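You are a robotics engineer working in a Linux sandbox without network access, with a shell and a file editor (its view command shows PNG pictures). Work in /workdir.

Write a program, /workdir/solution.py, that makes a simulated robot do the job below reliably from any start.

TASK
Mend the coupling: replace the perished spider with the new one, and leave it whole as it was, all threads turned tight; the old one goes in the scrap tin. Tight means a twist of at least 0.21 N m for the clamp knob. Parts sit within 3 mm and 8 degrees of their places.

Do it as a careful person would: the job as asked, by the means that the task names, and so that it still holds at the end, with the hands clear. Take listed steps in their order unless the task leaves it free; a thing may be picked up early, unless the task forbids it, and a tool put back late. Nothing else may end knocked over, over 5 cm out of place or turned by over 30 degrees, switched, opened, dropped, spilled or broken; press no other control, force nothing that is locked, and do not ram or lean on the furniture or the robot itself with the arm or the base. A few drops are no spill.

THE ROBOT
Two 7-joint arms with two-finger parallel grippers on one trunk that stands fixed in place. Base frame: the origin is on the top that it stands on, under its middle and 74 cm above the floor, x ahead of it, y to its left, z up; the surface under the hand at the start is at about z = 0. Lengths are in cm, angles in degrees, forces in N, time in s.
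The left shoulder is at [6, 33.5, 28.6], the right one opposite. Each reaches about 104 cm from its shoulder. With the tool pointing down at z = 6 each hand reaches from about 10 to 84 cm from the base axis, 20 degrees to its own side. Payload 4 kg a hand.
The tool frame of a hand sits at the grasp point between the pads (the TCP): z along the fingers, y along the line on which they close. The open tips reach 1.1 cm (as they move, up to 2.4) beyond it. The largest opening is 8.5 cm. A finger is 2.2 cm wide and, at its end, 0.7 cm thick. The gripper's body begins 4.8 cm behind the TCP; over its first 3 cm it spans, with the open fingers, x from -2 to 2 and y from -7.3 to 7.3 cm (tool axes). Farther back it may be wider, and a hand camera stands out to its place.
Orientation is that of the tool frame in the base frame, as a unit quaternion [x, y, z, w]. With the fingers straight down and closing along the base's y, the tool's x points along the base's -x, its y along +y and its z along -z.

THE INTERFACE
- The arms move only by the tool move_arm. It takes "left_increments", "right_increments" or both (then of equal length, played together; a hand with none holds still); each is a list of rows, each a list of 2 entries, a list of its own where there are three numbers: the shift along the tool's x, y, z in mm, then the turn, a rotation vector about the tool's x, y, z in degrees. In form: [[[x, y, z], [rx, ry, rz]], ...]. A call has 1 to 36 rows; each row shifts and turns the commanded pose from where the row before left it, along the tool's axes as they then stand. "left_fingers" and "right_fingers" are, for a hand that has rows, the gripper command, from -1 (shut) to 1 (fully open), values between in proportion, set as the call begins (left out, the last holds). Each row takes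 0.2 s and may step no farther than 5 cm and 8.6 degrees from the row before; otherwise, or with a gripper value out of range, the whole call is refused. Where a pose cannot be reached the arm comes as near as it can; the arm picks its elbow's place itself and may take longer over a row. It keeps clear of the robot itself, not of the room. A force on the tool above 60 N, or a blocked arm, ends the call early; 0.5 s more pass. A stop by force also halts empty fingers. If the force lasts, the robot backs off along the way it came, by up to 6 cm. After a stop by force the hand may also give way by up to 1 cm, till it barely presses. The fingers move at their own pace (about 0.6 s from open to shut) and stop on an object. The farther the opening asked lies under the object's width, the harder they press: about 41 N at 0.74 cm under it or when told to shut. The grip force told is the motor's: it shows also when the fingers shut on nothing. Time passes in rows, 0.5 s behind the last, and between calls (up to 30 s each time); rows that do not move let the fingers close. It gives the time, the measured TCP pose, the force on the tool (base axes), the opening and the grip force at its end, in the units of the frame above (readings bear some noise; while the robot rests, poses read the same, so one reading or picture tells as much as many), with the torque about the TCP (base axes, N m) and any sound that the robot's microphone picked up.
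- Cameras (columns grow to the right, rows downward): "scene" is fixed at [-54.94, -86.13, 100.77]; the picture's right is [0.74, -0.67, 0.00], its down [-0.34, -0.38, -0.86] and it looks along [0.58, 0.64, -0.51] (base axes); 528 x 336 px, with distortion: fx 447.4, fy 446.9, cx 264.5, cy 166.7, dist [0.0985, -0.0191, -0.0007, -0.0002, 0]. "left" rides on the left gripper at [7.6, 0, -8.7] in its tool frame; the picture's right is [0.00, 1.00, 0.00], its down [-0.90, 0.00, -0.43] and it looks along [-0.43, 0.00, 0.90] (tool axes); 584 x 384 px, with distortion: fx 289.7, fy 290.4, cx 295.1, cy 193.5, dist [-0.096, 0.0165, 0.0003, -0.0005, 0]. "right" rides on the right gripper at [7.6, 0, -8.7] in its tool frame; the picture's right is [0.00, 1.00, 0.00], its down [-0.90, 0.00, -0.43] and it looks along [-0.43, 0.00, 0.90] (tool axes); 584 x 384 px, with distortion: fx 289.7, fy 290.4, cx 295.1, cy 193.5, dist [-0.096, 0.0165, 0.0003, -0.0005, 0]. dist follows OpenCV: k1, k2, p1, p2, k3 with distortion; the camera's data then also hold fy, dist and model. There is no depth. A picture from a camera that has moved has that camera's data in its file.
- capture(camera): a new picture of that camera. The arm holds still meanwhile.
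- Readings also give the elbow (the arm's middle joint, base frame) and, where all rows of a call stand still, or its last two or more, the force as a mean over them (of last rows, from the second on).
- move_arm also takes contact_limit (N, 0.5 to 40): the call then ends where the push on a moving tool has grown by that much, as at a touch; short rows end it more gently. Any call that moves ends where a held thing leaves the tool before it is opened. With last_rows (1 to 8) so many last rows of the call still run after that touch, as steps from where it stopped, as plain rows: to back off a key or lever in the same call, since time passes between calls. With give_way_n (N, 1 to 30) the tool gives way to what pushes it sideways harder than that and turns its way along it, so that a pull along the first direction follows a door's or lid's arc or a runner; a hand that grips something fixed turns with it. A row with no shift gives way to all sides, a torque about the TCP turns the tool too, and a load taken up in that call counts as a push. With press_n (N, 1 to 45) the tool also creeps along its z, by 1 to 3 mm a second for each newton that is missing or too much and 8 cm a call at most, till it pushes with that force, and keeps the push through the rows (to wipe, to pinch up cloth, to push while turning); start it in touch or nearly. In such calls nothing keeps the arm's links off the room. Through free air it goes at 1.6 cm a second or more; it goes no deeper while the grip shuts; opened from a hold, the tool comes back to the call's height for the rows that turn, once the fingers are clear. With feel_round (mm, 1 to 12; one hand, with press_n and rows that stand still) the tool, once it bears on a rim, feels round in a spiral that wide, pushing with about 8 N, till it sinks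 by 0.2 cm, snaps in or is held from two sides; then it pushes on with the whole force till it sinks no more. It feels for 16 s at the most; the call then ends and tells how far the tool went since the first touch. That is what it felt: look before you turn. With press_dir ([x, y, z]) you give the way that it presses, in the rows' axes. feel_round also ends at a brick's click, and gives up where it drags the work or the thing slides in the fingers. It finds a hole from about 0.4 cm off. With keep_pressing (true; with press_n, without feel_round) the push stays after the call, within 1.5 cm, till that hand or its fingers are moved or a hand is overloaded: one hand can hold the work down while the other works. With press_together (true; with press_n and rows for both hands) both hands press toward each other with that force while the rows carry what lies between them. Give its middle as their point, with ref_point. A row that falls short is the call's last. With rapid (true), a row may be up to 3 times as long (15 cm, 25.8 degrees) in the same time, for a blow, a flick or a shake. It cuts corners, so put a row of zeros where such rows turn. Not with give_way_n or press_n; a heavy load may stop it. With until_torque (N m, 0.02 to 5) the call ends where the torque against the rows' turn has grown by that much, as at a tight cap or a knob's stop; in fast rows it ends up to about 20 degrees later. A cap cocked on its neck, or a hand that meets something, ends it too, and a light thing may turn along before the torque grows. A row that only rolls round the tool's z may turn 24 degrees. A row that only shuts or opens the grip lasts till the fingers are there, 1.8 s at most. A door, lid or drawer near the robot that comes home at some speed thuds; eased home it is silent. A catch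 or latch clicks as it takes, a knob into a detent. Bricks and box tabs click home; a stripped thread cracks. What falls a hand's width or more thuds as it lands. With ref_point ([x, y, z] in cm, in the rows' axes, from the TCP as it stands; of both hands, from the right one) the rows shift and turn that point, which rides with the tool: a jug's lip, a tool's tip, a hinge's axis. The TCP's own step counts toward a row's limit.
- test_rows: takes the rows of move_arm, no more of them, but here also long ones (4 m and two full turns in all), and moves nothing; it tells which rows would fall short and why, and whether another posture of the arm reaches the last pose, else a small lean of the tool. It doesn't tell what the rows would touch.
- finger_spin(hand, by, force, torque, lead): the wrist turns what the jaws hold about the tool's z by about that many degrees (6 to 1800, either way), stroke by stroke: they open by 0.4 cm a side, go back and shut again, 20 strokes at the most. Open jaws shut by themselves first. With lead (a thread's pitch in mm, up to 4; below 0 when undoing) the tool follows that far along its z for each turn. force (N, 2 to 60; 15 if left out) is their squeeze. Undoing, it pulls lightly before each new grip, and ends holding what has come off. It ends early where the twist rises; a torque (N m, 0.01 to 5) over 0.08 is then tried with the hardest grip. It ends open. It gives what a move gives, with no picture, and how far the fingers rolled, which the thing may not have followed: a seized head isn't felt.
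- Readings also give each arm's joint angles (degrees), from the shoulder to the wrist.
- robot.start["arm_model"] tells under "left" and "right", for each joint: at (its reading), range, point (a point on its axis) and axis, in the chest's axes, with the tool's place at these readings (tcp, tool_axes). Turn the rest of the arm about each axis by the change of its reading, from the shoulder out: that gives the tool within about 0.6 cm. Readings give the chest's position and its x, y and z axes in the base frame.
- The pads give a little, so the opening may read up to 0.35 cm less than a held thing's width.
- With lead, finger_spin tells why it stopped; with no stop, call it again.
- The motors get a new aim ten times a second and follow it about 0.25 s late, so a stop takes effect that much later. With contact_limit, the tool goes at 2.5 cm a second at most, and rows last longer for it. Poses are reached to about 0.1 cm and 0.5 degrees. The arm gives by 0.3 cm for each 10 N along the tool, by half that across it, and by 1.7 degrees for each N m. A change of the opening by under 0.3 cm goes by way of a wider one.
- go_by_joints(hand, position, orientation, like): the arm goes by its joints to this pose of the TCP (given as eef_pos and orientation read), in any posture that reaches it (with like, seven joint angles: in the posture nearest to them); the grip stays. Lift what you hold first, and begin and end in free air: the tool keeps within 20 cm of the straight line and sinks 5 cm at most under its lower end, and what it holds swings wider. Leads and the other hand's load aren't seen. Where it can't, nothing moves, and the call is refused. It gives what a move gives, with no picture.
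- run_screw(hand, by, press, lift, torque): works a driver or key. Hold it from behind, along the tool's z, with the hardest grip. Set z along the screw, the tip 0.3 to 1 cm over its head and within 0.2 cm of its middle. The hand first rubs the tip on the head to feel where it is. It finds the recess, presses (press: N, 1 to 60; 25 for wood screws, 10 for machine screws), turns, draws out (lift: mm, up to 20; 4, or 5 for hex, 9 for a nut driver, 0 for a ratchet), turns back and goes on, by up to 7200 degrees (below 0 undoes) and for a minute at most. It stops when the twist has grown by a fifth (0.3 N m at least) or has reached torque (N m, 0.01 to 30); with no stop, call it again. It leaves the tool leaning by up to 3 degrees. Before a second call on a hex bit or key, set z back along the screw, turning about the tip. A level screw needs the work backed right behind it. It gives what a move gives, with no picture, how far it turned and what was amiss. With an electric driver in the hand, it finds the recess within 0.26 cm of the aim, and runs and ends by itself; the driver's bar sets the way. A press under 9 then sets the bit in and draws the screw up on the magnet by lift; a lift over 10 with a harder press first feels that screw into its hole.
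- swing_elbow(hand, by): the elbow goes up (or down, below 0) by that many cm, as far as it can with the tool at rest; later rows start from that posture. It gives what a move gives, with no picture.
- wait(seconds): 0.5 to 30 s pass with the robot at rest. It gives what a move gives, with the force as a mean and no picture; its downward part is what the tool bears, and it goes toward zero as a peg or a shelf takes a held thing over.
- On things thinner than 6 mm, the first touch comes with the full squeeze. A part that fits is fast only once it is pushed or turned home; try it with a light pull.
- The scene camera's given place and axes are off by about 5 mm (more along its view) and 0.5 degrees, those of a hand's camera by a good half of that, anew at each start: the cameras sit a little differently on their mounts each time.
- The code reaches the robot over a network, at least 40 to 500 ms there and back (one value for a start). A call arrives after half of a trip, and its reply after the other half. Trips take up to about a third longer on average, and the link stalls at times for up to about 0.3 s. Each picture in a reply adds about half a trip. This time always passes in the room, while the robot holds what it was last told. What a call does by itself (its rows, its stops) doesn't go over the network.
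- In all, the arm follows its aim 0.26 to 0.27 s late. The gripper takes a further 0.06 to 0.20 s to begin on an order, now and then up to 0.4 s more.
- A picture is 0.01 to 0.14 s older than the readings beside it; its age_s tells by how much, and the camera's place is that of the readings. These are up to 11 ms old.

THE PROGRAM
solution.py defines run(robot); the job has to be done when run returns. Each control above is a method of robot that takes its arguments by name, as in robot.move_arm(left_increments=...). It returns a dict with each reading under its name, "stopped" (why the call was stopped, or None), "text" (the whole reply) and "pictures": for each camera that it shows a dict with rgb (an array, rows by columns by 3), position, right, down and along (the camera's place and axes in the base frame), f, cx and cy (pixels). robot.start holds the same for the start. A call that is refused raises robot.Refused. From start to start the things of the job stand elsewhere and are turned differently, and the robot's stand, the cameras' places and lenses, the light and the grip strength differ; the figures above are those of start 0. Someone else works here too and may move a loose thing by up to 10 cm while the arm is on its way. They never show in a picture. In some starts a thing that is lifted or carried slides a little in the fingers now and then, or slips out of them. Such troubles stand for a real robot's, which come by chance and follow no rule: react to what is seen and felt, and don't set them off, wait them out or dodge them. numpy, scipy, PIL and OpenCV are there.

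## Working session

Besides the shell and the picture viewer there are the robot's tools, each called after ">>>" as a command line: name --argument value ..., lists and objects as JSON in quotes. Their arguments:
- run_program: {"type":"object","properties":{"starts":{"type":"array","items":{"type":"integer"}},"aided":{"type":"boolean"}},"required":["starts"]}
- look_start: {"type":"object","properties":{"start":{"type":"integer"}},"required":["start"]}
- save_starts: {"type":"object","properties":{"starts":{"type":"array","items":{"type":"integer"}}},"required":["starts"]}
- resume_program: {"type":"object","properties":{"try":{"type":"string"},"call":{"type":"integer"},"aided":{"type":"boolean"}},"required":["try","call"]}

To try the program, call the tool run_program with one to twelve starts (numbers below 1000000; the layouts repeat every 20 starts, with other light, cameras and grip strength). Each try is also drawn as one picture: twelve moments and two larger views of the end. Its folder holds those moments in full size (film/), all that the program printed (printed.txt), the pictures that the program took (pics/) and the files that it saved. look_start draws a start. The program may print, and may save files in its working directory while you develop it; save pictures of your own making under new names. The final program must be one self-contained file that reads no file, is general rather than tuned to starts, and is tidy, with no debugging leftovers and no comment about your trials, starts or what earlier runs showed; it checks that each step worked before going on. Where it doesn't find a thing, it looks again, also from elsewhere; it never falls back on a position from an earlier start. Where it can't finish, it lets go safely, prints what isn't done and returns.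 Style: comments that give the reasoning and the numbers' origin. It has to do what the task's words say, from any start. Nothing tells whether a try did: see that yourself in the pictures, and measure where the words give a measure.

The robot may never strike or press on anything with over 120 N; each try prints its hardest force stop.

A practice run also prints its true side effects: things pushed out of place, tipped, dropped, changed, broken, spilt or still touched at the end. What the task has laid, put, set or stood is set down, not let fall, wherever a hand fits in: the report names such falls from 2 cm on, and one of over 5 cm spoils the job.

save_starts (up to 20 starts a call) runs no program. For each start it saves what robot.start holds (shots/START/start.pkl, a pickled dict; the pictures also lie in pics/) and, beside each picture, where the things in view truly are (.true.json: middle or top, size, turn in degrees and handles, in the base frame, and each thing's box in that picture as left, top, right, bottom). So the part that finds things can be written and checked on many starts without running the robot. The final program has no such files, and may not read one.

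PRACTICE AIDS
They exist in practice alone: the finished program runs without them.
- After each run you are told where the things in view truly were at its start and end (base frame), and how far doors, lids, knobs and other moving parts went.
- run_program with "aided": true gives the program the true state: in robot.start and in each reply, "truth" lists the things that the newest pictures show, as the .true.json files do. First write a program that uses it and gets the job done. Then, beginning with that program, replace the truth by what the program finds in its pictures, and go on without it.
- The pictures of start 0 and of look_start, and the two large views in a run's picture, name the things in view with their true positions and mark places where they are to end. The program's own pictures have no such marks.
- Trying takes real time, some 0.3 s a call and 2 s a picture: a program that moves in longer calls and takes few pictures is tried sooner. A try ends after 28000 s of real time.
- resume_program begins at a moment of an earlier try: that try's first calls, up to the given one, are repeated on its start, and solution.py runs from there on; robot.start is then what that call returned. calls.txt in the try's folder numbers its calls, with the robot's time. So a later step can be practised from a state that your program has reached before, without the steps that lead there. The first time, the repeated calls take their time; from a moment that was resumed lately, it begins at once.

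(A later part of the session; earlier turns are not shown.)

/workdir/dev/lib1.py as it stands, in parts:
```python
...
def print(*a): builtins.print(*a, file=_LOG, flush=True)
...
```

```bash
cd /workdir; short(){ sed -e 's/ q \[.*\]//' -e 's/  */ /g' $1 | cut -c1-210; }; short runs/008_start0/log.txt | grep -v "roll\|grip" | head -150
```

```text
[3.4] r go | p [ 40.62 -13.84 37.68] e [ 0.15 -0. -0.02] [ 0.24 -0.08 0.22] f [-0.3 0.1 -0.5] t [ 0. 0.02 -0.01] w 8.52 0.1 
[6.8] r go | p [ 35.06 -29.96 37.86] e [ 0.06 0.04 -0.14] [ 0.46 0. -0.11] f [-0.5 -0.5 0.3] t [ 0.04 -0.01 0.06] w 8.52 0.0 
[10.3] l go | p [38.7 37.96 36.43] e [-0.03 0.01 0.11] [ 0.24 -0.08 -0.16] f [0.4 0.7 0.3] t [-0.03 -0.03 -0.02] w 8.52 0.1 
[13.7] l go | p [34.97 29.94 38.06] e [-0.03 -0.06 0.06] [ 0.23 -0.11 -0.11] f [-1.4 -0.3 0. ] t [-0.02 -0.02 -0.01] w 8.52 0.1 
 TRUE new spider [21.8, 7.4, 2.1] 24.0 0; pulley hub [29.5, 29.0, 11.3] -90.0 0; clamp knob [29.5, 29.0, 14.6] -90.0 0; perished spider [29.5, 29.0, 9.9] -90.0 0
[18.8] l go | p [29.51 29.01 21.98] e [ 0.01 0.01 -0.02] [ 0.16 -0.03 -0.1 ] f [-0.4 0.3 -0.5] t [0.02 0.03 0. ] w 8.52 0.1 
 TRUE new spider [21.8, 7.4, 2.1] 24.0 0; pulley hub [29.5, 29.0, 11.3] -90.0 0; clamp knob [29.5, 29.0, 14.6] -90.0 0; perished spider [29.5, 29.0, 9.9] -90.0 0
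[23.3] l go | p [29.46 29. 16.25] e [-0.04 0. -0.05] [ 0.16 -0.03 -0.1 ] f [ 0.5 -0.5 0.3] t [-0.01 -0.03 0.01] w 4.46 0.1 
[115.6] l go | p [29.52 28.94 17.18] e [ 0.02 -0.06 0. ] [-0.24 0.08 0.45] f [ 1.8 -2.8 -0.6] t [-0.04 0.04 0.02] w 3.06 23.4 stopped in row 4 (left hand): the force on the tool changed by as much as was asked;
 TRUE new spider [21.8, 7.4, 2.1] 24.0 0; pulley hub [29.5, 29.0, 11.4] -90.0 0; clamp knob [29.5, 29.0, 15.3] 110.0 0; perished spider [29.5, 29.0, 9.9] -90.0 0
[116.4] l go | p [29.52 28.94 17.18] e [ 0.02 -0.06 0.19] [-0.32 0.16 0.45] f [ 0.4 -3.2 1.6] t [-0.03 0.02 0. ] w 3.06 23.1 
[127.1] l go | p [29.5 29.02 17.65] e [-0. 0.02 0.09] [-0. -0.16 -0.2 ] f [-0.2 0. -0.8] t [0.01 0.03 0.01] w 2.99 19.7 
 TRUE new spider [21.8, 7.4, 2.1] 24.0 0; pulley hub [29.5, 29.0, 11.4] -90.0 0; clamp knob [29.5, 29.0, 15.9] -49.0 0; perished spider [29.5, 29.0, 9.9] -90.0 0
 TRUE new spider [21.8, 7.4, 2.1] 24.0 0; pulley hub [29.5, 29.0, 11.4] -90.0 0; clamp knob [29.5, 29.0, 15.8] -49.0 0; perished spider [29.5, 29.0, 9.9] -90.0 0
[129.2] l go | p [29.44 28.97 19.1 ] e [-0.06 -0.03 0.04] [-0. -0.16 -0.2 ] f [-0.7 -0.5 0.1] t [-0.01 -0.02 0. ] w 2.99 19.5 
[132.6] l go | p [34.57 43.03 18.44] e [ 0.07 0.03 -0.06] [0. 0. 0.11] f [ 0.2 0.8 -0.4] t [ 0. -0.01 0. ] w 2.99 19.6 
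 TRUE new spider [21.8, 7.4, 2.1] 24.0 0; pulley hub [29.5, 29.0, 11.4] -90.0 0; clamp knob [34.6, 43.0, 16.7] -138.0 0; perished spider [29.5, 29.0, 9.9] -90.0 0
[134.4] l go | p [34.53 43.11 5.27] e [0.03 0.11 0.07] [-0. 0.11 0.11] f [-0.2 -0.3 -0.2] t [ 0.01 -0.03 -0.02] w 2.99 19.5 
 TRUE new spider [21.8, 7.4, 2.1] 24.0 0; pulley hub [29.5, 29.0, 11.4] -90.0 0; clamp knob [34.6, 43.1, 3.5] -138.0 0; perished spider [29.5, 29.0, 9.9] -90.0 0
[137.6] l go | p [34.56 42.99 4.43] e [ 0.06 -0.01 0. ] [0. 0. 0.11] f [-0.5 0.2 -0.1] t [-0.04 -0.03 0.01] w 2.99 19.6 stopped in row 7 (left hand): the force on the tool changed by as much as was asked; the c
 TRUE new spider [21.8, 7.4, 2.1] 24.0 0; pulley hub [29.5, 29.0, 11.4] -90.0 0; clamp knob [34.5, 43.0, 2.6] -138.0 0; perished spider [29.5, 29.0, 9.9] -90.0 0
[139.4] l go | p [34.54 43.03 7.99] e [ 0.04 0.03 -0.01] [-0.11 -0.11 0.11] f [-0.8 -0.5 -0.7] t [ 0.01 0.02 -0.02] w 4.6 0.1 
 TRUE new spider [21.8, 7.4, 2.1] 24.0 0; pulley hub [29.5, 29.0, 11.4] -90.0 0; clamp knob [34.5, 43.0, 2.6] -138.0 0; perished spider [29.5, 29.0, 9.9] -90.0 0
[142.5] l go | p [34.56 43.02 20.01] e [0.06 0.02 0.01] [0. 0. 0.11] f [-0.3 -0.2 0. ] t [-0.03 0.01 -0.01] w 7.24 0.0 
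 TRUE new spider [21.8, 7.4, 2.1] 24.0 0; pulley hub [29.5, 29.0, 11.4] -90.0 0; clamp knob [34.5, 43.0, 2.6] -138.0 0; perished spider [29.5, 29.0, 9.9] -90.0 0
[144.4] l go | p [29.54 28.98 17.96] e [ 0.04 -0.02 -0.04] [0.11 0. 0.11] f [0.1 0.1 0.1] t [-0.03 0.01 0. ] w 7.24 0.1 
 TRUE new spider [21.8, 7.4, 2.1] 24.0 0; pulley hub [29.5, 29.0, 11.4] -90.0 0; clamp knob [34.5, 43.0, 2.6] -138.0 0; perished spider [29.5, 29.0, 9.9] -90.0 0
[147.1] l go | p [29.44 29.07 13.3 ] e [-0.06 0.07 -0. ] [-0. 0.11 0.11] f [1.3 0.5 0. ] t [ 0.01 -0.01 0. ] w 7.24 0.0 
[148.1] l go | p [29.51 28.97 13.28] e [-0.03 0.02 -0.02] [-0. 0.11 0.11] f [ 0.5 -0.3 0. ] t [0. 0.02 0. ] w 7.24 0.0 
 TRUE new spider [21.8, 7.4, 2.1] 24.0 0; pulley hub [29.5, 29.0, 11.4] -90.0 0; clamp knob [34.5, 43.0, 2.6] -138.0 0; perished spider [29.5, 29.0, 9.9] -90.0 0
 TRUE new spider [21.8, 7.4, 2.1] 24.0 0; pulley hub [29.5, 29.0, 11.4] -90.0 0; clamp knob [34.5, 43.0, 2.6] -138.0 0; perished spider [29.5, 29.0, 9.9] -90.0 0
[154.2] l go | p [29.58 28.97 19.15] e [ 0.04 0.02 -0.05] [ 0. 0. -0.34] f [-0.4 0.4 -1.3] t [-0.02 0.01 -0.02] w 5.68 40.0 
 TRUE new spider [21.8, 7.4, 2.1] 24.0 0; pulley hub [29.6, 29.0, 17.2] -90.0 0; clamp knob [34.5, 43.0, 2.6] -138.0 0; perished spider [29.5, 29.0, 9.9] -90.0 0
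[158.0] l go | p [34.58 52.12 19.01] e [ 0.08 0.12 -0.19] [ 0.23 -0.23 0.11] f [ 1. -0.2 -1. ] t [-0.01 0.01 0.01] w 5.68 40.4 
 TRUE new spider [21.8, 7.4, 2.1] 24.0 0; pulley hub [34.6, 52.1, 17.1] -90.0 0; clamp knob [34.5, 43.0, 2.6] -138.0 0; perished spider [29.5, 29.0, 9.9] -90.0 0
[159.8] l go | p [34.51 52. 6.34] e [ 0.01 -0. -0.06] [ 0.11 -0. -0. ] f [ 0. 0.7 -1.5] t [ 0.01 -0.04 0.01] w 5.68 40.9 
 TRUE new spider [21.8, 7.4, 2.1] 24.0 0; pulley hub [34.6, 52.0, 4.4] -90.0 0; clamp knob [34.5, 43.0, 2.6] -138.0 0; perished spider [29.5, 29.0, 9.9] -90.0 0
[163.2] l go | p [34.58 52.03 5.38] e [0.08 0.03 0. ] [ 0.23 -0. -0. ] f [-0.9 -0.2 0.1] t [0.02 0.04 0. ] w 5.68 40.5 stopped in row 8 (left hand): the force on the tool changed by as much as was asked; the co
 TRUE new spider [21.8, 7.4, 2.1] 24.0 0; pulley hub [34.6, 52.0, 3.5] -90.0 0; clamp knob [34.5, 43.0, 2.6] -138.0 0; perished spider [29.5, 29.0, 9.9] -90.0 0
[165.3] l go | p [34.48 52.08 9.05] e [-0.02 0.08 0.05] [ 0.23 -0.23 -0. ] f [-1.2 0.1 -0.5] t [-0.02 0.01 0.03] w 7.2 0.0 
 TRUE new spider [21.8, 7.4, 2.1] 24.0 0; pulley hub [34.6, 52.0, 3.5] -90.0 0; clamp knob [34.5, 43.0, 2.6] -138.0 0; perished spider [29.5, 29.0, 9.9] -90.0 0
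[168.2] l go | p [34.52 51.89 20. ] e [ 0.02 -0.11 0. ] [ 0.23 -0.11 -0. ] f [-0.4 0.2 0.2] t [-0.01 -0.02 -0.04] w 7.2 0.1 
[170.4] l go | p [29.52 29. 18.08] e [ 0.02 -0. 0.08] [-0.03 -0.11 -0.02] f [ 1.2 0.4 -0.2] t [-0.01 0.07 0.01] w 6.6 0.1 
 TRUE new spider [21.8, 7.4, 2.1] 24.0 0; pulley hub [34.6, 52.0, 3.5] -90.0 0; clamp knob [34.5, 43.0, 2.6] -138.0 0; perished spider [29.5, 29.0, 9.9] -90.0 0
 TRUE new spider [21.8, 7.4, 2.1] 24.0 0; pulley hub [34.6, 52.0, 3.5] -90.0 0; clamp knob [34.5, 43.0, 2.6] -138.0 0; perished spider [29.5, 29.0, 9.9] -90.0 0
[173.1] l go | p [29.49 29.17 11.76] e [-0.01 0.17 0.16] [ 0. 0. -0.02] f [-0.1 -0.7 0.1] t [-0.05 -0.03 -0.01] w 6.6 0.1 
[174.0] l go | p [29.47 29.01 11.65] e [-0.04 0.13 0.05] [ 0. 0. -0.02] f [ 0.8 0.4 -0.4] t [ 0. -0.01 -0.02] w 6.6 0.0 
 TRUE new spider [21.8, 7.4, 2.1] 24.0 0; pulley hub [34.6, 52.0, 3.5] -90.0 0; clamp knob [34.5, 43.0, 2.6] -138.0 0; perished spider [29.5, 29.0, 9.9] -90.0 0
 TRUE new spider [21.8, 7.4, 2.1] 24.0 0; pulley hub [34.6, 52.0, 3.5] -90.0 0; clamp knob [34.5, 43.0, 2.6] -138.0 0; perished spider [29.5, 29.0, 10.0] -90.0 0
[179.9] l go | p [29.56 28.9 18.06] e [0.05 0.02 0.06] [-0.03 -0.11 -0.02] f [-0.4 -0.3 0.4] t [0.01 0. 0.02] w 5.27 20.2 
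 TRUE new spider [21.8, 7.4, 2.1] 24.0 0; pulley hub [34.6, 52.0, 3.5] -90.0 0; clamp knob [34.5, 43.0, 2.6] -138.0 0; perished spider [29.6, 28.9, 16.3] -90.0 0
 TRUE new spider [21.8, 7.4, 2.1] 24.0 0; pulley hub [34.6, 52.0, 3.5] -90.0 0; clamp knob [34.5, 43.0, 2.6] -138.0 0; perished spider [29.6, 28.9, 16.3] -90.0 0
[183.4] l go | p [38. 8.97 18.13] e [ 0. -0.03 0.13] [ 0. 0. -0.02] f [0.1 1.2 0.5] t [-0.01 -0.03 0. ] w 5.27 20.5 
 TRUE new spider [21.8, 7.4, 2.1] 24.0 0; pulley hub [34.6, 52.0, 3.5] -90.0 0; clamp knob [34.5, 43.0, 2.6] -138.0 0; perished spider [38.0, 9.0, 16.4] -90.0 0
 TRUE new spider [21.8, 7.4, 2.1] 24.0 0; pulley hub [34.6, 52.0, 3.5] -90.0 0; clamp knob [34.5, 43.0, 2.6] -138.0 0; perished spider [38.0, 9.0, 16.4] -90.0 0
[185.5] l go | p [38. 9. 18.15] e [0. 0. 0.15] [ 0. 0. -0.02] f [-0.5 -0.3 -0.6] t [ 0.02 -0.02 -0.04] w 5.27 20.3 
[187.3] l go | p [38.04 8.96 5.58] e [ 0.04 -0.04 0.18] [ 0. 0. -0.02] f [ 0.4 -0.6 -0.3] t [-0.01 0.01 0.05] w 5.27 20.4 
 TRUE new spider [21.8, 7.4, 2.1] 24.0 0; pulley hub [34.6, 52.0, 3.5] -90.0 0; clamp knob [34.5, 43.0, 2.6] -138.0 0; perished spider [38.1, 8.9, 3.9] -90.0 0
[190.9] l go | p [37.94 9.01 4.26] e [-0.06 0.01 0. ] [ 0. 0. -0.02] f [-0.8 0.1 0.4] t [ 0.01 -0.05 0. ] w 5.27 19.9 stopped in row 9 (left hand): the force on the tool changed by as much as was asked; the com
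 TRUE new spider [21.8, 7.4, 2.1] 24.0 0; pulley hub [34.6, 52.0, 3.5] -90.0 0; clamp knob [34.5, 43.0, 2.6] -138.0 0; perished spider [38.0, 9.0, 2.5] -90.0 0
[193.4] l go | p [38.18 8.92 12.11] e [ 0.18 -0.08 0.11] [-0.03 -0.11 -0.02] f [-0.1 0.2 -0.1] t [ 0.01 -0.02 0. ] w 6.41 0.2 
 TRUE new spider [21.8, 7.4, 2.1] 24.0 0; pulley hub [34.6, 52.0, 3.5] -90.0 0; clamp knob [34.5, 43.0, 2.6] -138.0 0; perished spider [38.0, 9.0, 2.5] -90.0 0
[196.3] l go | p [37.97 9.07 20.07] e [-0.03 0.07 0.07] [-0.03 -0.11 -0.02] f [ 0.8 0.4 -0.6] t [-0.01 0. -0.03] w 6.41 0.0 
[198.5] l go | p [29.49 29.13 17.06] e [-0.01 0.13 0.06] [-0.11 0.03 -0.02] f [ 0.1 -0.8 -0.4] t [0.01 0.01 0. ] w 6.41 0.1 
 TRUE new spider [21.8, 7.4, 2.1] 24.0 0; pulley hub [34.6, 52.0, 3.5] -90.0 0; clamp knob [34.5, 43.0, 2.6] -138.0 0; perished spider [38.0, 9.0, 2.5] -90.0 0
[200.6] l go | p [29.58 29.09 19.94] e [ 0.08 0.09 -0.06] [-0.06 -0.22 -0.02] f [0.2 0.3 0.1] t [ 0. 0. -0.03] w 6.41 0.1 
 TRUE new spider [21.8, 7.4, 2.1] 24.0 0; pulley hub [34.6, 52.0, 3.5] -90.0 0; clamp knob [34.5, 43.0, 2.6] -138.0 0; perished spider [38.0, 9.0, 2.5] -90.0 0
[202.8] l go | p [21.71 7.49 19.98] e [-0.09 0.09 -0.02] [ 0.18 0.18 -0.11] f [ 0.4 0.2 -0.3] t [0.02 0.01 0.02] w 6.79 0.1 
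[204.4] l go | p [21.79 7.61 7.92] e [-0.01 0.21 -0.08] [ 0.18 0.18 -0. ] f [ 0.3 -0.1 -0.4] t [0. 0. 0.02] w 6.79 0.0 
 TRUE new spider [21.8, 7.4, 2.1] 24.0 0; pulley hub [34.6, 52.0, 3.5] -90.0 0; clamp knob [34.5, 43.0, 2.6] -138.0 0; perished spider [38.0, 9.0, 2.5] -90.0 0
 TRUE new spider [21.8, 7.4, 2.1] 24.0 0; pulley hub [34.6, 52.0, 3.5] -90.0 0; clamp knob [34.5, 43.0, 2.6] -138.0 0; perished spider [38.0, 9.0, 2.5] -90.0 0
[207.3] l go | p [21.89 7.47 3.94] e [ 0.09 0.07 -0.01] [ 0.18 0.18 -0. ] f [ 0.2 0.4 -0.8] t [-0.02 -0.02 -0.02] w 6.79 0.1 
[208.2] l go | p [21.84 7.45 3.95] e [ 0.1 0.1 -0. ] [0.18 0.18 0.11] f [0.4 1.3 0.4] t [ 0.06 -0.04 0.05] w 6.88 0.7 
[209.0] l go | p [21.79 7.46 3.96] e [0.08 0.14 0.01] [0.18 0.18 0.11] f [0.8 3.2 0.7] t [ 0.08 -0.01 0.04] w 6.88 1.7 
[209.8] l go | p [21.78 7.46 3.96] e [0.06 0.19 0.01] [0.18 0.18 0.11] f [2. 2.8 0.8] t [ 0.05 -0.01 0.06] w 6.88 0.8 
[210.7] l go | p [21.78 7.44 3.95] e [ 0.05 0.21 -0. ] [0.29 0.15 0.14] f [0.4 2.7 0.7] t [ 0.07 -0.03 0.11] w 6.88 2.5 
 TRUE new spider [21.8, 7.4, 2.1] 24.0 0; pulley hub [34.6, 52.0, 3.5] -90.0 0; clamp knob [34.5, 43.0, 2.6] -138.0 0; perished spider [38.0, 9.0, 2.5] -90.0 0
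 TRUE new spider [21.8, 7.2, 2.1] 24.0 0; pulley hub [34.6, 52.0, 3.5] -90.0 0; clamp knob [34.5, 43.0, 2.6] -138.0 0; perished spider [38.0, 9.0, 2.5] -90.0 0
[216.8] l go | p [21.72 7.6 18.06] e [-0.08 0.2 0.06] [ 0.07 -0.14 -0.25] f [1. 0.3 0.6] t [0.05 0.01 0. ] w 5.27 23.8 
 TRUE new spider [21.9, 7.5, 16.2] 24.0 0; pulley hub [34.6, 52.0, 3.5] -90.0 0; clamp knob [34.5, 43.0, 2.6] -138.0 0; perished spider [38.0, 9.0, 2.5] -90.0 0
[219.0] l go | p [29.56 29.09 18.06] e [0.06 0.09 0.06] [ 0.25 0.05 -0.16] f [-0.5 -0.1 -0.9] t [ 0. -0.01 0. ] w 5.27 23.8 
 TRUE new spider [29.7, 29.0, 16.2] 29.0 0; pulley hub [34.6, 52.0, 3.5] -90.0 0; clamp knob [34.5, 43.0, 2.6] -138.0 0; perished spider [38.0, 9.0, 2.5] -90.0 0
 TRUE new spider [29.7, 29.0, 16.2] 29.0 0; pulley hub [34.6, 52.0, 3.5] -90.0 0; clamp knob [34.5, 43.0, 2.6] -138.0 0; perished spider [38.0, 9.0, 2.5] -90.0 0
 TRUE new spider [29.7, 29.0, 16.2] 29.0 0; pulley hub [34.6, 52.0, 3.5] -90.0 0; clamp knob [34.5, 43.0, 2.6] -138.0 0; perished spider [38.0, 9.0, 2.5] -90.0 0
offset [ 0.14 -0.04 -1.86]
[221.1] l go | p [29.36 29.11 17.16] e [-0. 0.07 -0.04] [ 0.25 0.05 -0.27] f [ 0.4 -0.1 0.5] t [-0.01 -0.01 -0.02] w 5.27 24.1 
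[221.9] l go | p [29.33 29.04 17.19] e [-0.03 0.05 -0.01] [ 0.25 0.05 -0.27] f [ 0. -0.2 0.8] t [0.02 0.01 0.02] w 5.27 23.7 
 TRUE new spider [29.5, 28.9, 15.3] 29.0 0; pulley hub [34.6, 52.0, 3.5] -90.0 0; clamp knob [34.5, 43.0, 2.6] -138.0 0; perished spider [38.0, 9.0, 2.5] -90.0 0
[229.6] l go | p [29.34 29.03 11.78] e [-0.02 0.04 0. ] [ 0.25 0.05 -0.27] f [ 0.1 -0.3 0.2] t [ 0. 0.01 -0.01] w 5.27 23.7 stopped in row 29 (left hand): the force on the tool changed by as much as was asked; 
 TRUE new spider [29.5, 28.9, 9.9] 29.0 0; pulley hub [34.6, 52.0, 3.5] -90.0 0; clamp knob [34.5, 43.0, 2.6] -138.0 0; perished spider [38.0, 9.0, 2.5] -90.0 0
 TRUE new spider [29.5, 28.9, 9.9] 29.0 0; pulley hub [34.6, 52.0, 3.5] -90.0 0; clamp knob [34.5, 43.0, 2.6] -138.0 0; perished spider [38.0, 9.0, 2.5] -90.0 0
[233.3] l go | p [29.34 29.09 17. ] e [-0.02 0.1 0. ] [-0.03 -0.11 -0.13] f [-0.2 0.4 0.6] t [-0.02 0.01 0. ] w 6.62 0.1 
 TRUE new spider [29.5, 28.9, 9.9] 29.0 0; pulley hub [34.6, 52.0, 3.5] -90.0 0; clamp knob [34.5, 43.0, 2.6] -138.0 0; perished spider [38.0, 9.0, 2.5] -90.0 0
[235.5] l go | p [29.33 29. 20.07] e [-0.03 0.01 0.07] [-0.09 -0.33 -0.27] f [-0.5 0. 1.4] t [0.05 0. 0.01] w 6.62 0.1 
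 TRUE new spider [29.5, 28.9, 9.9] 29.0 0; pulley hub [34.6, 52.0, 3.5] -90.0 0; clamp knob [34.5, 43.0, 2.6] -138.0 0; perished spider [38.0, 9.0, 2.5] -90.0 0
[237.7] l go | p [34.62 52.11 20.06] e [0.02 0.11 0.06] [0. 0.11 0.11] f [0.4 0.7 0.1] t [-0.06 0.01 0. ] w 7.22 0.1 
[239.3] l go | p [34.62 52.23 8.9 ] e [ 0.02 0.23 -0.1 ] [0.11 0.11 0. ] f [-0.4 -0.2 -0.1] t [-0.03 0. 0. ] w 7.22 0.1 
 TRUE new spider [29.5, 28.9, 9.9] 29.0 0; pulley hub [34.6, 52.0, 3.5] -90.0 0; clamp knob [34.5, 43.0, 2.6] -138.0 0; perished spider [38.0, 9.0, 2.5] -90.0 0
 TRUE new spider [29.5, 28.9, 9.9] 29.0 0; pulley hub [34.6, 52.0, 3.5] -90.0 0; clamp knob [34.5, 43.0, 2.6] -138.0 0; perished spider [38.0, 9.0, 2.5] -90.0 0
[241.4] l go | p [34.64 52.17 5.3 ] e [ 0.04 0.17 -0.1 ] [ 0.11 0.11 -0. ] f [-0.3 0.4 -0.1] t [ 0.01 -0.01 -0.02] w 7.22 0.1 
[242.3] l go | p [34.63 52.01 5.43] e [0.06 0.13 0.03] [ 0.11 -0. 0.11] f [ 0.5 0.3 -0.5] t [0. 0.01 0.02] w 7.22 0.1 
[245.9] l go | p [34.75 51.98 19.26] e [ 0.15 -0.02 0.06] [ 0.23 -0. 0.11] f [ 0.4 0.4 -1.4] t [-0.03 0.01 0.01] w 5.69 40.6 
 TRUE new spider [29.5, 28.9, 9.9] 29.0 0; pulley hub [34.7, 52.0, 17.3] -90.0 0; clamp knob [34.5, 43.0, 2.6] -138.0 0; perished spider [38.0, 9.0, 2.5] -90.0 0
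[248.5] l go | p [29.51 28.9 19.11] e [ 0.01 -0.1 -0.09] [-0. 0.11 -0.34] f [ 0.4 0.1 -1.1] t [-0.02 0.02 0. ] w 5.69 40.7 
 TRUE new spider [29.5, 28.9, 9.9] 29.0 0; pulley hub [29.5, 28.9, 17.1] -90.0 0; clamp knob [34.5, 43.0, 2.6] -138.0 0; perished spider [38.0, 9.0, 2.5] -90.0 0
 TRUE new spider [29.5, 28.9, 9.9] 29.0 0; pulley hub [29.5, 28.9, 17.1] -90.0 0; clamp knob [34.5, 43.0, 2.6] -138.0 0; perished spider [38.0, 9.0, 2.5] -90.0 0
offset [-0.02 -0.04 -2.01]
[250.6] l go | p [29.48 29.08 18.53] e [-0.04 0.04 -0.07] [-0. 0.23 -0.34] f [ 1. -0.9 -1.5] t [-0.04 0. 0.02] w 5.69 40.7 
[251.4] l go | p [29.5 29.06 18.55] e [-0.05 0.05 -0.05] [-0. 0.23 -0.34] f [-0.1 -0.1 -1.8] t [-0.02 0.01 0.01] w 5.69 40.6 
[258.1] l go | p [29.58 29.05 13.33] e [0.03 0.04 0. ] [-0. 0.11 -0.34] f [-0.3 0.5 0.8] t [ 0.04 -0.03 0. ] w 5.69 40.5 stopped in row 30 (left hand): the force on the tool changed by as much as was asked; the
 TRUE new spider [29.5, 29.0, 9.9] 30.0 0; pulley hub [29.5, 29.0, 11.4] -90.0 0; clamp knob [34.5, 43.0, 2.6] -138.0 0; perished spider [38.0, 9.0, 2.5] -90.0 0
 TRUE new spider [29.5, 29.0, 9.9] 30.0 0; pulley hub [29.5, 29.0, 11.4] -90.0 0; clamp knob [34.5, 43.0, 2.6] -138.0 0; perished spider [38.0, 9.0, 2.5] -90.0 0
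[261.8] l go | p [29.63 29.11 18.06] e [0.08 0.1 0.06] [ 0. 0. -0.34] f [ 0.5 -0.7 0.2] t [0.05 0.01 0.03] w 7.19 0.0 
 TRUE new spider [29.5, 29.0, 9.9] 30.0 0; pulley hub [29.5, 29.0, 11.4] -90.0 0; clamp knob [34.5, 43.0, 2.6] -138.0 0; perished spider [38.0, 9.0, 2.5] -90.0 0
[263.9] l go | p [29.64 29.11 20.04] e [0.09 0.1 0.04] [-0. 0.11 -0.34] f [ 0.2 -0.6 -0.3] t [ 0. 0.02 -0.02] w 7.19 0.0 
 TRUE new spider [29.5, 29.0, 9.9] 30.0 0; pulley hub [29.5, 29.0, 11.4] -90.0 0; clamp knob [34.5, 43.0, 2.6] -138.0 0; perished spider [38.0, 9.0, 2.5] -90.0 0
[266.0] l go | p [34.49 43.03 20.09] e [-0.01 0.03 0.09] [-0.11 0.11 -0.34] f [-0.7 -0.2 -0.1] t [0.01 0.03 0.02] w 4.63 0.0 
[267.7] l go | p [34.55 42.99 8.07] e [ 0.05 -0.01 0.07] [-0. 0.11 -0.34] f [ 0.4 -0.3 -0.1] t [-0.02 -0.01 0. ] w 4.63 0.0 
 TRUE new spider [29.5, 29.0, 9.9] 30.0 0; pulley hub [29.5, 29.0, 11.4] -90.0 0; clamp knob [34.5, 43.0, 2.6] -138.0 0; perished spider [38.0, 9.0, 2.5] -90.0 0
 TRUE new spider [29.5, 29.0, 9.9] 30.0 0; pulley hub [29.5, 29.0, 11.4] -90.0 0; clamp knob [34.5, 43.0, 2.6] -138.0 0; perished spider [38.0, 9.0, 2.5] -90.0 0
[269.7] l go | p [34.66 42.97 4.45] e [ 0.16 -0.03 0.15] [-0. 0.23 -0.34] f [-0.8 0. 0.8] t [ 0.01 -0.02 -0.01] w 4.63 0.1 
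[270.6] l go | p [34.55 43.06 4.42] e [0.16 0.04 0.12] [-0. 0.11 -0.34] f [-0.3 -0.6 0.5] t [-0.01 0.01 0.02] w 4.63 0.0 
[271.4] l go | p [34.5 42.98 4.44] e [0.15 0. 0.14] [-0. 0.11 -0.34] f [-0.4 0. -0.2] t [ 0.01 0. -0.02] w 4.63 0.0 
[274.5] l go | p [34.59 43.09 18.47] e [ 0.09 0.09 -0.03] [ 0. 0. -0.23] f [-0.6 0.6 0.8] t [-0.01 0.02 -0.02] w 3.0 20.2 
 TRUE new spider [29.5, 29.0, 9.9] 30.0 0; pulley hub [29.5, 29.0, 11.4] -90.0 0; clamp knob [34.7, 43.1, 16.8] -138.0 1; perished spider [38.0, 9.0, 2.5] -90.0 0
[277.9] l go | p [29.59 29.1 18.47] e [ 0.09 0.1 -0.03] [ 0.08 0.08 -0.28] f [-0.5 -0.2 -0.4] t [ 0. -0.05 -0.05] w 3.0 19.8 
 TRUE new spider [29.5, 29.0, 9.9] 30.0 0; pulley hub [29.5, 29.0, 11.4] -90.0 0; clamp knob [29.6, 29.2, 16.8] -49.0 1; perished spider [38.0, 9.0, 2.5] -90.0 0
 TRUE new spider [29.5, 29.0, 9.9] 30.0 0; pulley hub [29.5, 29.0, 11.4] -90.0 0; clamp knob [29.6, 29.2, 16.8] -49.0 1; perished spider [38.0, 9.0, 2.5] -90.0 0
offset [-0.02 0.08 -1.68]
[280.0] l go | p [29.6 29.01 17.6 ] e [0.08 0.09 0. ] [ 0.08 0.08 -0.36] f [-0.4 -0.2 0.4] t [-0.01 0.02 0.01] w 3.0 20.0 
[280.8] l go | p [29.53 28.94 17.62] e [0.07 0.08 0.02] [ 0.16 0.16 -0.36] f [ 0.5 -0.5 -0.4] t [-0.01 0.02 0.01] w 3.0 19.9 
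[282.4] l go | p [29.5 28.93 17.06] e [0.04 0.07 0. ] [ 0.08 0.24 -0.36] f [1.2 0.3 0.4] t [-0.01 0.04 0. ] w 3.0 19.8 stopped in row 5 (left hand): the force on the tool changed by as much as was asked; the co
 TRUE new spider [29.5, 29.0, 9.9] 30.0 0; pulley hub [29.5, 29.0, 11.4] -90.0 0; clamp knob [29.5, 29.0, 15.3] -49.0 0; perished spider [38.0, 9.0, 2.5] -90.0 0
 TRUE new spider [29.5, 29.0, 9.9] 30.0 0; pulley hub [29.5, 29.0, 11.4] -90.0 0; clamp knob [29.5, 29.0, 15.3] -49.0 0; perished spider [38.0, 9.0, 2.5] -90.0 0
 TRUE new spider [29.5, 29.0, 9.9] 30.0 0; pulley hub [29.5, 29.0, 11.4] -90.0 0; clamp knob [29.5, 29.0, 15.3] 112.0 0; perished spider [38.0, 9.0, 2.5] -90.0 0
[291.0] l go | p [29.55 29. 16.99] e [0. 0. 0.] [0. 0. 0.] f [ 0.1 0.4 -0.3] t [ 0.04 -0.01 -0.04] w 3.0 20.1 stopped in row 4 (left hand): the force on the tool changed by as much as was asked; the commanded p
 TRUE new spider [29.5, 29.0, 9.9] 30.0 0; pulley hub [29.5, 29.0, 11.4] -90.0 0; clamp knob [29.5, 29.0, 15.3] 112.0 0; perished spider [38.0, 9.0, 2.5] -90.0 0
[291.8] l go | p [29.55 29. 16.99] e [0. 0. 0.] [0. 0. 0.] f [-0.3 0.6 -0.2] t [-0.01 -0.02 -0.01] w 3.0 19.9 
 TRUE new spider [29.5, 29.0, 9.9] 30.0 0; pulley hub [29.5, 29.0, 11.4] -90.0 0; clamp knob [29.5, 29.0, 15.2] -88.0 0; perished spider [38.0, 9.0, 2.5] -90.0 0
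[304.8] l go | p [29.53 29.02 16.91] e [0. 0. 0.] [-0. -0. 0.25] f [ 0.6 -1.1 0.3] t [ 0.05 0.02 -0.02] w 3.05 23.4 stopped in row 4 (left hand): the force on the tool changed by as much as was asked; the comma
 TRUE new spider [29.5, 29.0, 9.9] 30.0 0; pulley hub [29.5, 29.0, 11.4] -90.0 0; clamp knob [29.5, 29.0, 15.2] -88.0 0; perished spider [38.0, 9.0, 2.5] -90.0 0
[305.6] l go | p [29.53 29.02 16.91] e [0. 0. 0.] [-0. -0. 0.25] f [ 0.1 -1.1 -0.4] t [0.04 0.01 0. ] w 3.05 23.9 
 TRUE new spider [29.5, 29.0, 9.9] 30.0 0; pulley hub [29.5, 29.0, 11.4] -90.0 0; clamp knob [29.5, 29.0, 15.1] 73.0 0; perished spider [38.0, 9.0, 2.5] -90.0 0
 TRUE new spider [29.5, 29.0, 9.9] 30.0 0; pulley hub [29.5, 29.0, 11.4] -90.0 0; clamp knob [29.5, 29.0, 15.1] -127.0 0; perished spider [38.0, 9.0, 2.5] -90.0 0
 TRUE new spider [29.5, 29.0, 9.9] 30.0 0; pulley hub [29.5, 29.0, 11.4] -90.0 0; clamp knob [29.5, 29.0, 15.0] 32.0 0; perished spider [38.0, 9.0, 2.5] -90.0 0
 TRUE new spider [29.5, 29.0, 9.9] 30.0 0; pulley hub [29.5, 29.0, 11.4] -90.0 0; clamp knob [29.5, 29.0, 14.9] -168.0 0; perished spider [38.0, 9.0, 2.5] -90.0 0
 TRUE new spider [29.5, 29.0, 9.9] 30.0 0; pulley hub [29.5, 29.0, 11.4] -90.0 0; clamp knob [29.5, 29.0, 14.8] -7.0 0; perished spider [38.0, 9.0, 2.5] -90.0 0
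 TRUE new spider [29.5, 29.0, 9.9] 30.0 0; pulley hub [29.6, 29.0, 11.4] -90.0 0; clamp knob [29.5, 29.0, 14.8] 152.0 0; perished spider [38.0, 9.0, 2.5] -90.0 0
 TRUE new spider [29.5, 29.0, 9.9] 30.0 0; pulley hub [29.5, 29.0, 11.4] -90.0 0; clamp knob [29.5, 29.0, 14.7] -48.0 0; perished spider [38.0, 9.0, 2.5] -90.0 0
 TRUE new spider [29.5, 29.0, 9.9] 30.0 0; pulley hub [29.5, 29.0, 11.4] -90.0 0; clamp knob [29.5, 29.0, 14.6] 112.0 0; perished spider [38.0, 9.0, 2.5] -90.0 0
```

```bash
cd /workdir; cat > dev/short.py <<'E'
import sys,re
last={}
lo=float(sys.argv[2]) if len(sys.argv)>2 else 0; hi=float(sys.argv[3]) if len(sys.argv)>3 else 1e9
t=0
for l in open(sys.argv[1]):
    m=re.match(r'\[([\d.]+)\]',l)
    if m: t=float(m.group(1))
    if 'TRUE' in l:
        out=[]
        for s in l.split('TRUE')[1].strip().split('; '):
            n=s.split('[')[0]
            if last.get(n)!=s: out.append(s)
            last[n]=s
        if out and lo<=t<=hi: print('    T',' ; '.join(out))
    elif lo<=t<=hi and (len(sys.argv)>4 or 'stopped' in l or not m):
        l=re.sub(r' q \[.*?\]','',l); l=re.sub(r' e \[.*?\] \[.*?\]','',l); l=re.sub(r' +',' ',l)
        print(l.strip()[:170])
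E
for s in 3 4 9 12; do echo == $s; python3 dev/short.py runs/008_start$s/log.txt | cut -c1-170 | head -64; done
```

```text
== 3
    T new spider [24.0, 6.1, 2.1] -30.0 0 ; pulley hub [29.5, 29.0, 11.3] -90.0 0 ; clamp knob [29.5, 29.0, 14.6] -90.0 0 ; perished spider [29.5, 29.0, 9.9] -90.0 0
[118.2] l go | p [29.49 28.96 17.23] f [-0.1 0.2 -0.1] t [-0.02 0.01 -0.01] w 3.05 19.5 stopped in row 4 (left hand): the force on the tool changed by as much as was aske
    T pulley hub [29.5, 29.0, 11.4] -90.0 0 ; clamp knob [29.5, 29.0, 15.3] 111.0 0
    T clamp knob [29.5, 29.1, 15.9] -49.0 0
    T clamp knob [34.6, 43.0, 16.7] -138.0 0
    T clamp knob [34.5, 43.0, 3.4] -138.0 0
[141.9] l go | p [34.5 43.06 4.32] f [0.7 0.2 0. ] t [ 0.02 0.01 -0.02] w 3.02 17.6 stopped in row 7 (left hand): the force on the tool changed by as much as was asked; t
    T clamp knob [34.6, 43.1, 2.6] -138.0 0
    T pulley hub [29.5, 29.0, 17.3] -90.0 0
    T pulley hub [34.5, 52.1, 16.9] -90.0 0
    T pulley hub [34.5, 52.0, 4.5] -90.0 0
[172.0] l go | p [34.54 52.03 5.45] f [ 0.1 -0.7 0.3] t [-0.02 -0.01 0.01] w 5.69 38.5 stopped in row 7 (left hand): the force on the tool changed by as much as was asked
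    T pulley hub [34.5, 52.1, 3.5] -90.0 0
    T perished spider [29.5, 29.0, 10.0] -90.0 0
    T perished spider [29.6, 29.1, 16.3] -90.0 0
    T perished spider [38.0, 9.1, 16.2] -90.0 0
    T perished spider [37.9, 9.0, 3.8] -90.0 0
[201.6] l go | p [37.91 9.07 4.24] f [ 0. -0.2 0.1] t [0.02 0. 0. ] w 5.25 19.1 stopped in row 9 (left hand): the force on the tool changed by as much as was asked; the c
    T perished spider [37.9, 9.1, 2.5] -90.0 0
    T pulley hub [34.5, 52.0, 3.5] -90.0 0 ; clamp knob [34.6, 43.0, 2.6] -138.0 0
    T new spider [24.9, 5.8, 2.1] -41.0 1
[229.3] l go | p [24.19 6.09 6.34] f [1.4 0.9 1.9] t [0.01 0.09 0.03] w 4.62 0.1 stopped in row 3 (left hand): the held thing left the tool; the commanded pose is now the
    T new spider [25.0, 6.0, 2.1] -42.0 0
offset [ -4.41 -23.17 -15.92]
[265.6] l go | p [34.39 52.17 19.37] f [ 0.1 -0.4 -0.7] t [-0.03 -0.04 -0.01] w 0.0 31.6 stopped in row 6 (left hand): the held thing left the tool; the commanded pose is
    T pulley hub [34.1, 61.8, 3.5] 93.0 180
offset [ 4.74 32.66 -15.58]
    T clamp knob [34.4, 43.3, 16.8] -136.0 2
    T clamp knob [29.4, 29.1, 16.9] -47.0 2
offset [-0.02 -0.06 -1.63]
[310.2] l go | p [29.5 29.06 17. ] f [-1.1 0.4 0.5] t [-0.02 -0.01 0.05] w 2.96 18.6 stopped in row 5 (left hand): the force on the tool changed by as much as was asked; 
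    T clamp knob [29.5, 29.0, 15.3] -47.0 0
    T clamp knob [29.5, 29.0, 15.3] 113.0 0
[319.2] l go | p [29.48 28.91 16.93] f [-0.4 -1. -0.9] t [-0.04 -0.02 -0.04] w 2.96 18.7 stopped in row 4 (left hand): the force on the tool changed by as much as was ask
    T clamp knob [29.5, 29.0, 15.2] -87.0 0
[334.6] l go | p [29.52 28.98 16.89] f [-1.3 -0.5 0.9] t [-0.03 -0.02 -0.02] w 3.05 19.2 stopped in row 4 (left hand): the force on the tool changed by as much as was ask
    T clamp knob [29.5, 29.0, 15.1] 73.0 0
    T clamp knob [29.5, 29.0, 15.1] -127.0 0
    T clamp knob [29.5, 29.0, 15.0] 32.0 0
    T clamp knob [29.5, 29.0, 14.9] -168.0 0
    T clamp knob [29.5, 29.0, 14.8] -8.0 0
    T clamp knob [29.6, 29.0, 14.8] 152.0 0
    T clamp knob [29.6, 29.0, 14.7] -48.0 0
    T clamp knob [29.6, 29.0, 14.6] 112.0 0
[419.5] l roll 200 | p [29.57 29.01 16.17] f [ 1.6 -0.1 -0.8] t [-0.11 0.06 -0.25] w 2.96 17.6 stopped in row 6 (left hand): the torque grew by the amount asked; the comm
    T clamp knob [29.6, 29.0, 14.6] -12.0 0
    T clamp knob [29.6, 29.0, 14.6] -20.0 0
== 4
    T new spider [39.1, 23.0, 2.1] 100.0 0 ; pulley hub [29.5, 29.0, 11.3] -90.0 0 ; clamp knob [29.5, 29.0, 14.6] -90.0 0 ; perished spider [29.5, 29.0, 9.9] -90.0 0
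[116.6] l go | p [29.53 28.99 17.08] f [-1.4 -0.1 -0.8] t [-0.01 0. 0.02] w 3.03 18.2 stopped in row 4 (left hand): the force on the tool changed by as much as was asked;
    T pulley hub [29.5, 29.0, 11.4] -90.0 0 ; clamp knob [29.5, 29.0, 15.3] 111.0 0
    T clamp knob [29.6, 29.0, 15.9] -49.0 0
    T clamp knob [29.6, 29.0, 15.8] -49.0 0
    T clamp knob [34.5, 43.0, 16.8] -138.0 0
    T clamp knob [34.5, 43.0, 3.5] -138.0 0
[139.3] l go | p [34.58 42.99 4.31] f [-0.1 0.5 0.3] t [-0.01 0.01 -0.03] w 2.99 18.1 stopped in row 6 (left hand): the force on the tool changed by as much as was asked;
    T clamp knob [34.6, 43.0, 2.6] -138.0 0
    T pulley hub [29.5, 28.9, 11.4] -90.0 0
    T pulley hub [29.4, 29.0, 17.3] -90.0 0
    T pulley hub [34.6, 52.1, 17.3] -90.0 0
    T pulley hub [34.6, 52.0, 4.5] -90.0 0
[163.8] l go | p [34.54 52.07 5.39] f [-1. 0.5 0.4] t [0.04 0.03 0.02] w 5.68 37.6 stopped in row 8 (left hand): the force on the tool changed by as much as was asked; th
    T pulley hub [34.6, 52.1, 3.5] -90.0 0
    T perished spider [29.7, 29.0, 16.2] -90.0 0
    T perished spider [38.0, 8.8, 16.4] -90.0 0
    T perished spider [38.1, 8.9, 3.8] -90.0 0
[193.8] l go | p [38. 8.99 4.22] f [0.5 0.4 0.4] t [0.01 0.02 0.04] w 5.28 18.1 stopped in row 9 (left hand): the force on the tool changed by as much as was asked; the c
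    T perished spider [38.1, 8.9, 2.5] -90.0 0
    T new spider [39.0, 23.1, 16.3] 100.0 0
    T new spider [29.4, 29.0, 16.2] 90.0 0
offset [ 0.01 0.04 -1.85]
    T new spider [29.5, 29.0, 15.3] 90.0 0
[228.0] l go | p [29.54 29.04 11.78] f [0. 0.2 0. ] t [ 0.01 -0.02 -0.01] w 5.29 22.2 stopped in row 29 (left hand): the force on the tool changed by as much as was asked
    T new spider [29.5, 29.0, 9.9] 90.0 0
    T new spider [29.6, 29.0, 9.9] 90.0 0
    T pulley hub [34.6, 52.1, 17.3] -90.0 0
    T pulley hub [29.5, 29.0, 17.3] -90.0 0
offset [-0.02 -0.01 -1.83]
[259.1] l go | p [29.51 29.01 13.25] f [-0.1 -0.7 0.6] t [-0.03 0. 0.01] w 5.69 37.6 stopped in row 30 (left hand): the force on the tool changed by as much as was asked;
    T pulley hub [29.5, 29.0, 11.4] -90.0 0
    T clamp knob [40.7, 50.6, 2.6] -136.0 0
    T clamp knob [42.8, 50.6, 2.6] -135.0 0
offset [ 13.2 21.58 -15.99]
== 9
    T new spider [21.6, 8.2, 2.1] 4.0 0 ; pulley hub [29.5, 29.0, 11.3] -90.0 0 ; clamp knob [29.5, 29.0, 14.6] -90.0 0 ; perished spider [29.5, 29.0, 9.9] -90.0 0
[129.6] l go | p [29.51 28.97 17.08] f [-0.3 -0.8 1.2] t [-0.04 0. 0.05] w 3.03 20.7 stopped in row 3 (left hand): the force on the tool changed by as much as was asked; 
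    T pulley hub [29.5, 29.0, 11.4] -90.0 0 ; clamp knob [29.5, 29.0, 15.3] 111.0 0
    T clamp knob [29.5, 29.1, 15.8] -48.0 0
    T clamp knob [34.6, 43.0, 16.8] -138.0 1
    T clamp knob [34.6, 43.1, 3.5] -138.0 0
[154.8] l go | p [34.55 43.03 4.34] f [-0.1 1. 0.2] t [-0.02 0.02 0.06] w 3.01 19.9 stopped in row 7 (left hand): the force on the tool changed by as much as was asked; t
    T clamp knob [34.6, 43.0, 2.6] -138.0 0
[174.2] l go | p [29.55 29.02 19.04] f [0.6 0.4 1.5] t [-0.02 0.03 0. ] w 0.0 27.9 stopped in row 6 (left hand): the held thing left the tool; the commanded pose is now t
    T pulley hub [29.5, 29.1, 11.4] -90.0 0
    T pulley hub [29.5, 29.0, 11.4] -90.0 0
    T pulley hub [29.4, 29.0, 17.7] -90.0 0 ; perished spider [29.5, 29.1, 9.9] -90.0 0
    T pulley hub [38.1, 9.1, 17.8] -90.0 0
    T pulley hub [38.1, 9.1, 5.2] -90.0 0
[223.7] l go | p [38.21 8.93 4.28] f [-0.6 -0.4 1. ] t [-0.07 0.01 -0.01] w 5.54 34.5 stopped in row 9 (left hand): the force on the tool changed by as much as was asked;
    T pulley hub [38.2, 9.0, 3.9] -90.0 0
    T perished spider [29.5, 29.0, 9.9] -90.0 0
    T new spider [21.7, 8.4, 2.1] 4.0 1
[253.9] l go | p [21.37 8.38 6.96] f [1.2 0.1 0.1] t [0. 0.05 0.02] w 4.53 0.0 stopped in row 3 (left hand): the held thing left the tool; the commanded pose is now the m
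    T new spider [21.8, 8.7, 2.1] 4.0 0
offset [ -7.72 -20.36 -16.06]
    T pulley hub [38.2, 9.1, 17.7] -90.0 0
    T pulley hub [29.5, 29.1, 17.5] -90.0 0
offset [-0.05 0.01 -1.76]
[308.7] l go | p [29.6 29.02 13.1 ] f [ 0. 0.4 -0.2] t [-0.01 0.01 -0.03] w 5.69 34.6 stopped in row 30 (left hand): the force on the tool changed by as much as was asked
    T pulley hub [29.6, 29.0, 11.4] -90.0 0
    T clamp knob [34.7, 43.1, 16.8] -138.0 0
    T clamp knob [29.6, 29.1, 16.8] -48.0 1
offset [ 0.01 0. -1.72]
[339.1] l go | p [29.49 29.03 17.07] f [-0.4 -0.2 0.5] t [ 0.01 0.04 -0.01] w 3.0 19.8 stopped in row 5 (left hand): the force on the tool changed by as much as was asked
    T pulley hub [29.5, 29.0, 11.4] -90.0 0 ; clamp knob [29.5, 29.0, 15.3] -48.0 0 ; perished spider [29.5, 29.1, 9.9] -90.0 0
    T clamp knob [29.5, 29.0, 15.3] 113.0 0
[348.6] l go | p [29.5 29.02 16.99] f [-0.9 -3.7 0.6] t [-0.04 0.06 -0.05] w 3.0 20.3 stopped in row 4 (left hand): the force on the tool changed by as much as was asked;
    T pulley hub [29.5, 29.1, 11.4] -90.0 0 ; clamp knob [29.5, 29.0, 15.2] -87.0 0
[363.8] l go | p [29.52 29. 16.96] f [-2.1 -3.4 0.2] t [-0.02 0.05 -0.01] w 3.06 20.1 stopped in row 4 (left hand): the force on the tool changed by as much as was asked;
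    T clamp knob [29.5, 29.0, 15.2] -88.0 0
    T pulley hub [29.6, 29.1, 11.4] -90.0 0 ; clamp knob [29.5, 29.0, 15.1] 72.0 0
    T clamp knob [29.5, 29.0, 15.1] -128.0 0
    T clamp knob [29.5, 29.1, 15.0] 31.0 0
    T clamp knob [29.6, 29.1, 14.9] -169.0 0
    T clamp knob [29.6, 29.1, 14.8] -9.0 0
    T clamp knob [29.6, 29.1, 14.8] 150.0 0
    T clamp knob [29.6, 29.1, 14.7] -50.0 0
    T clamp knob [29.6, 29.1, 14.6] 111.0 0
[455.6] l roll 200 | p [29.6 29.04 16.22] f [0.3 0.2 0.8] t [ 0.02 -0.01 -0.11] w 2.97 19.5 stopped in row 7 (left hand): the torque grew by the amount asked; the command
    T pulley hub [29.6, 29.1, 11.3] -90.0 0 ; clamp knob [29.6, 29.1, 14.6] -28.0 0
    T clamp knob [29.6, 29.1, 14.6] -27.0 0
    T clamp knob [29.6, 29.1, 14.6] -44.0 0
    T clamp knob [29.6, 29.1, 14.6] -45.0 0
== 12
    T new spider [26.5, 17.5, 2.1] -63.0 0 ; pulley hub [29.5, 29.0, 11.3] -90.0 0 ; clamp knob [29.5, 29.0, 14.6] -90.0 0 ; perished spider [29.5, 29.0, 9.9] -90.0 0
[116.4] l go | p [29.5 29. 17.25] f [0.3 0.4 0.8] t [ 0.01 -0.04 -0.03] w 3.02 23.4 stopped in row 3 (left hand): the force on the tool changed by as much as was asked; t
    T pulley hub [29.5, 29.0, 11.4] -90.0 0 ; clamp knob [29.5, 29.0, 15.3] 112.0 0
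    T clamp knob [29.5, 29.0, 15.9] -47.0 0
    T clamp knob [34.6, 43.0, 16.8] -136.0 0
    T clamp knob [34.7, 42.8, 3.6] -135.0 0
[139.2] l go | p [34.55 43.01 4.11] f [-0.8 0.4 -0.2] t [ 0. -0.02 -0.02] w 2.95 20.0 stopped in row 8 (left hand): the force on the tool changed by as much as was asked;
    T clamp knob [34.6, 43.0, 2.6] -135.0 0
    T pulley hub [29.5, 28.9, 17.1] -90.0 0
    T pulley hub [34.7, 52.1, 17.0] -90.0 0
    T pulley hub [34.6, 51.9, 4.2] -90.0 0
[165.5] l go | p [34.55 52.04 5.52] f [ 0.6 -0.5 0.3] t [-0.01 -0.02 0.01] w 5.64 40.2 stopped in row 6 (left hand): the force on the tool changed by as much as was asked
    T pulley hub [34.6, 52.0, 3.5] -90.0 0
    T perished spider [29.5, 29.0, 16.3] -90.0 0
    T perished spider [37.8, 8.9, 16.3] -90.0 0
    T perished spider [37.9, 9.0, 3.7] -90.0 0
[197.0] l go | p [37.98 8.99 4.21] f [ 0.2 0.3 -0.8] t [-0.02 0.04 0.03] w 5.29 20.0 stopped in row 9 (left hand): the force on the tool changed by as much as was asked; 
    T perished spider [37.9, 9.0, 2.5] -90.0 0
[221.0] l go | p [26.34 17.48 17.05] f [-0.2 -0.6 -0.1] t [ 0.02 -0.01 0.02] w 4.99 0.2 stopped in row 6 (left hand): the held thing left the tool; the commanded pose is 
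    T new spider [28.5, 18.3, 2.1] -64.0 0
offset [ -0.89 -10.66 -15.86]
    T pulley hub [34.4, 52.1, 17.1] -90.0 0
    T pulley hub [29.4, 29.0, 17.2] -90.0 0
offset [ 0.05 0.01 -1.84]
[267.6] l go | p [29.45 29.02 13.11] f [0.9 0.2 0.5] t [-0.04 -0.03 -0.01] w 5.69 40.2 stopped in row 30 (left hand): the force on the tool changed by as much as was aske
    T pulley hub [29.4, 29.0, 11.3] -90.0 0
    T clamp knob [34.5, 43.1, 16.3] -135.0 0
    T clamp knob [29.4, 29.0, 16.2] -46.0 0
offset [-0.02 -0.05 -2.26]
[294.2] l go | p [29.49 29.01 17.57] f [1. 0.2 0.4] t [-0.07 -0.01 -0.03] w 2.96 23.3 stopped in row 2 (left hand): the force on the tool changed by as much as was asked;
    T pulley hub [29.5, 29.0, 11.3] -90.0 0 ; clamp knob [29.5, 29.0, 15.3] -46.0 0
    T clamp knob [29.5, 29.0, 15.3] 114.0 0
[303.1] l go | p [29.5 29.01 17.5 ] f [ 1.2 -0.6 -0.6] t [-0.04 0.05 -0.02] w 2.96 23.6 stopped in row 4 (left hand): the force on the tool changed by as much as was aske
    T clamp knob [29.5, 29.0, 15.2] -86.0 0
[317.6] l go | p [29.51 29. 17.41] f [0. 1.2 0.3] t [ 0.01 -0.01 -0.03] w 3.08 23.8 stopped in row 3 (left hand): the force on the tool changed by as much as was asked; t
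    T clamp knob [29.5, 29.0, 15.1] 74.0 0
    T clamp knob [29.5, 29.0, 15.1] -126.0 0
    T clamp knob [29.5, 29.0, 15.0] 34.0 0
    T clamp knob [29.5, 29.0, 14.9] -166.0 0
    T clamp knob [29.5, 29.0, 14.8] -6.0 0
    T clamp knob [29.5, 29.0, 14.8] 153.0 0
    T clamp knob [29.5, 29.0, 14.7] -47.0 0
    T clamp knob [29.5, 29.0, 14.6] 113.0 0
    T clamp knob [29.5, 29.0, 14.6] -87.0 0
    T clamp knob [29.5, 29.0, 14.5] 73.0 0
[415.4] l roll 200 | p [29.51 29. 16.47] f [0.3 0.1 0.6] t [-0.06 0.14 -0.1 ] w 2.97 20.1 stopped in row 2 (left hand): the torque grew by the amount asked; the commanded
    T clamp knob [29.5, 29.0, 14.5] 62.0 0
    T pulley hub [29.5, 29.0, 11.2] -90.0 0 ; clamp knob [29.5, 29.0, 14.5] 39.0 0
```

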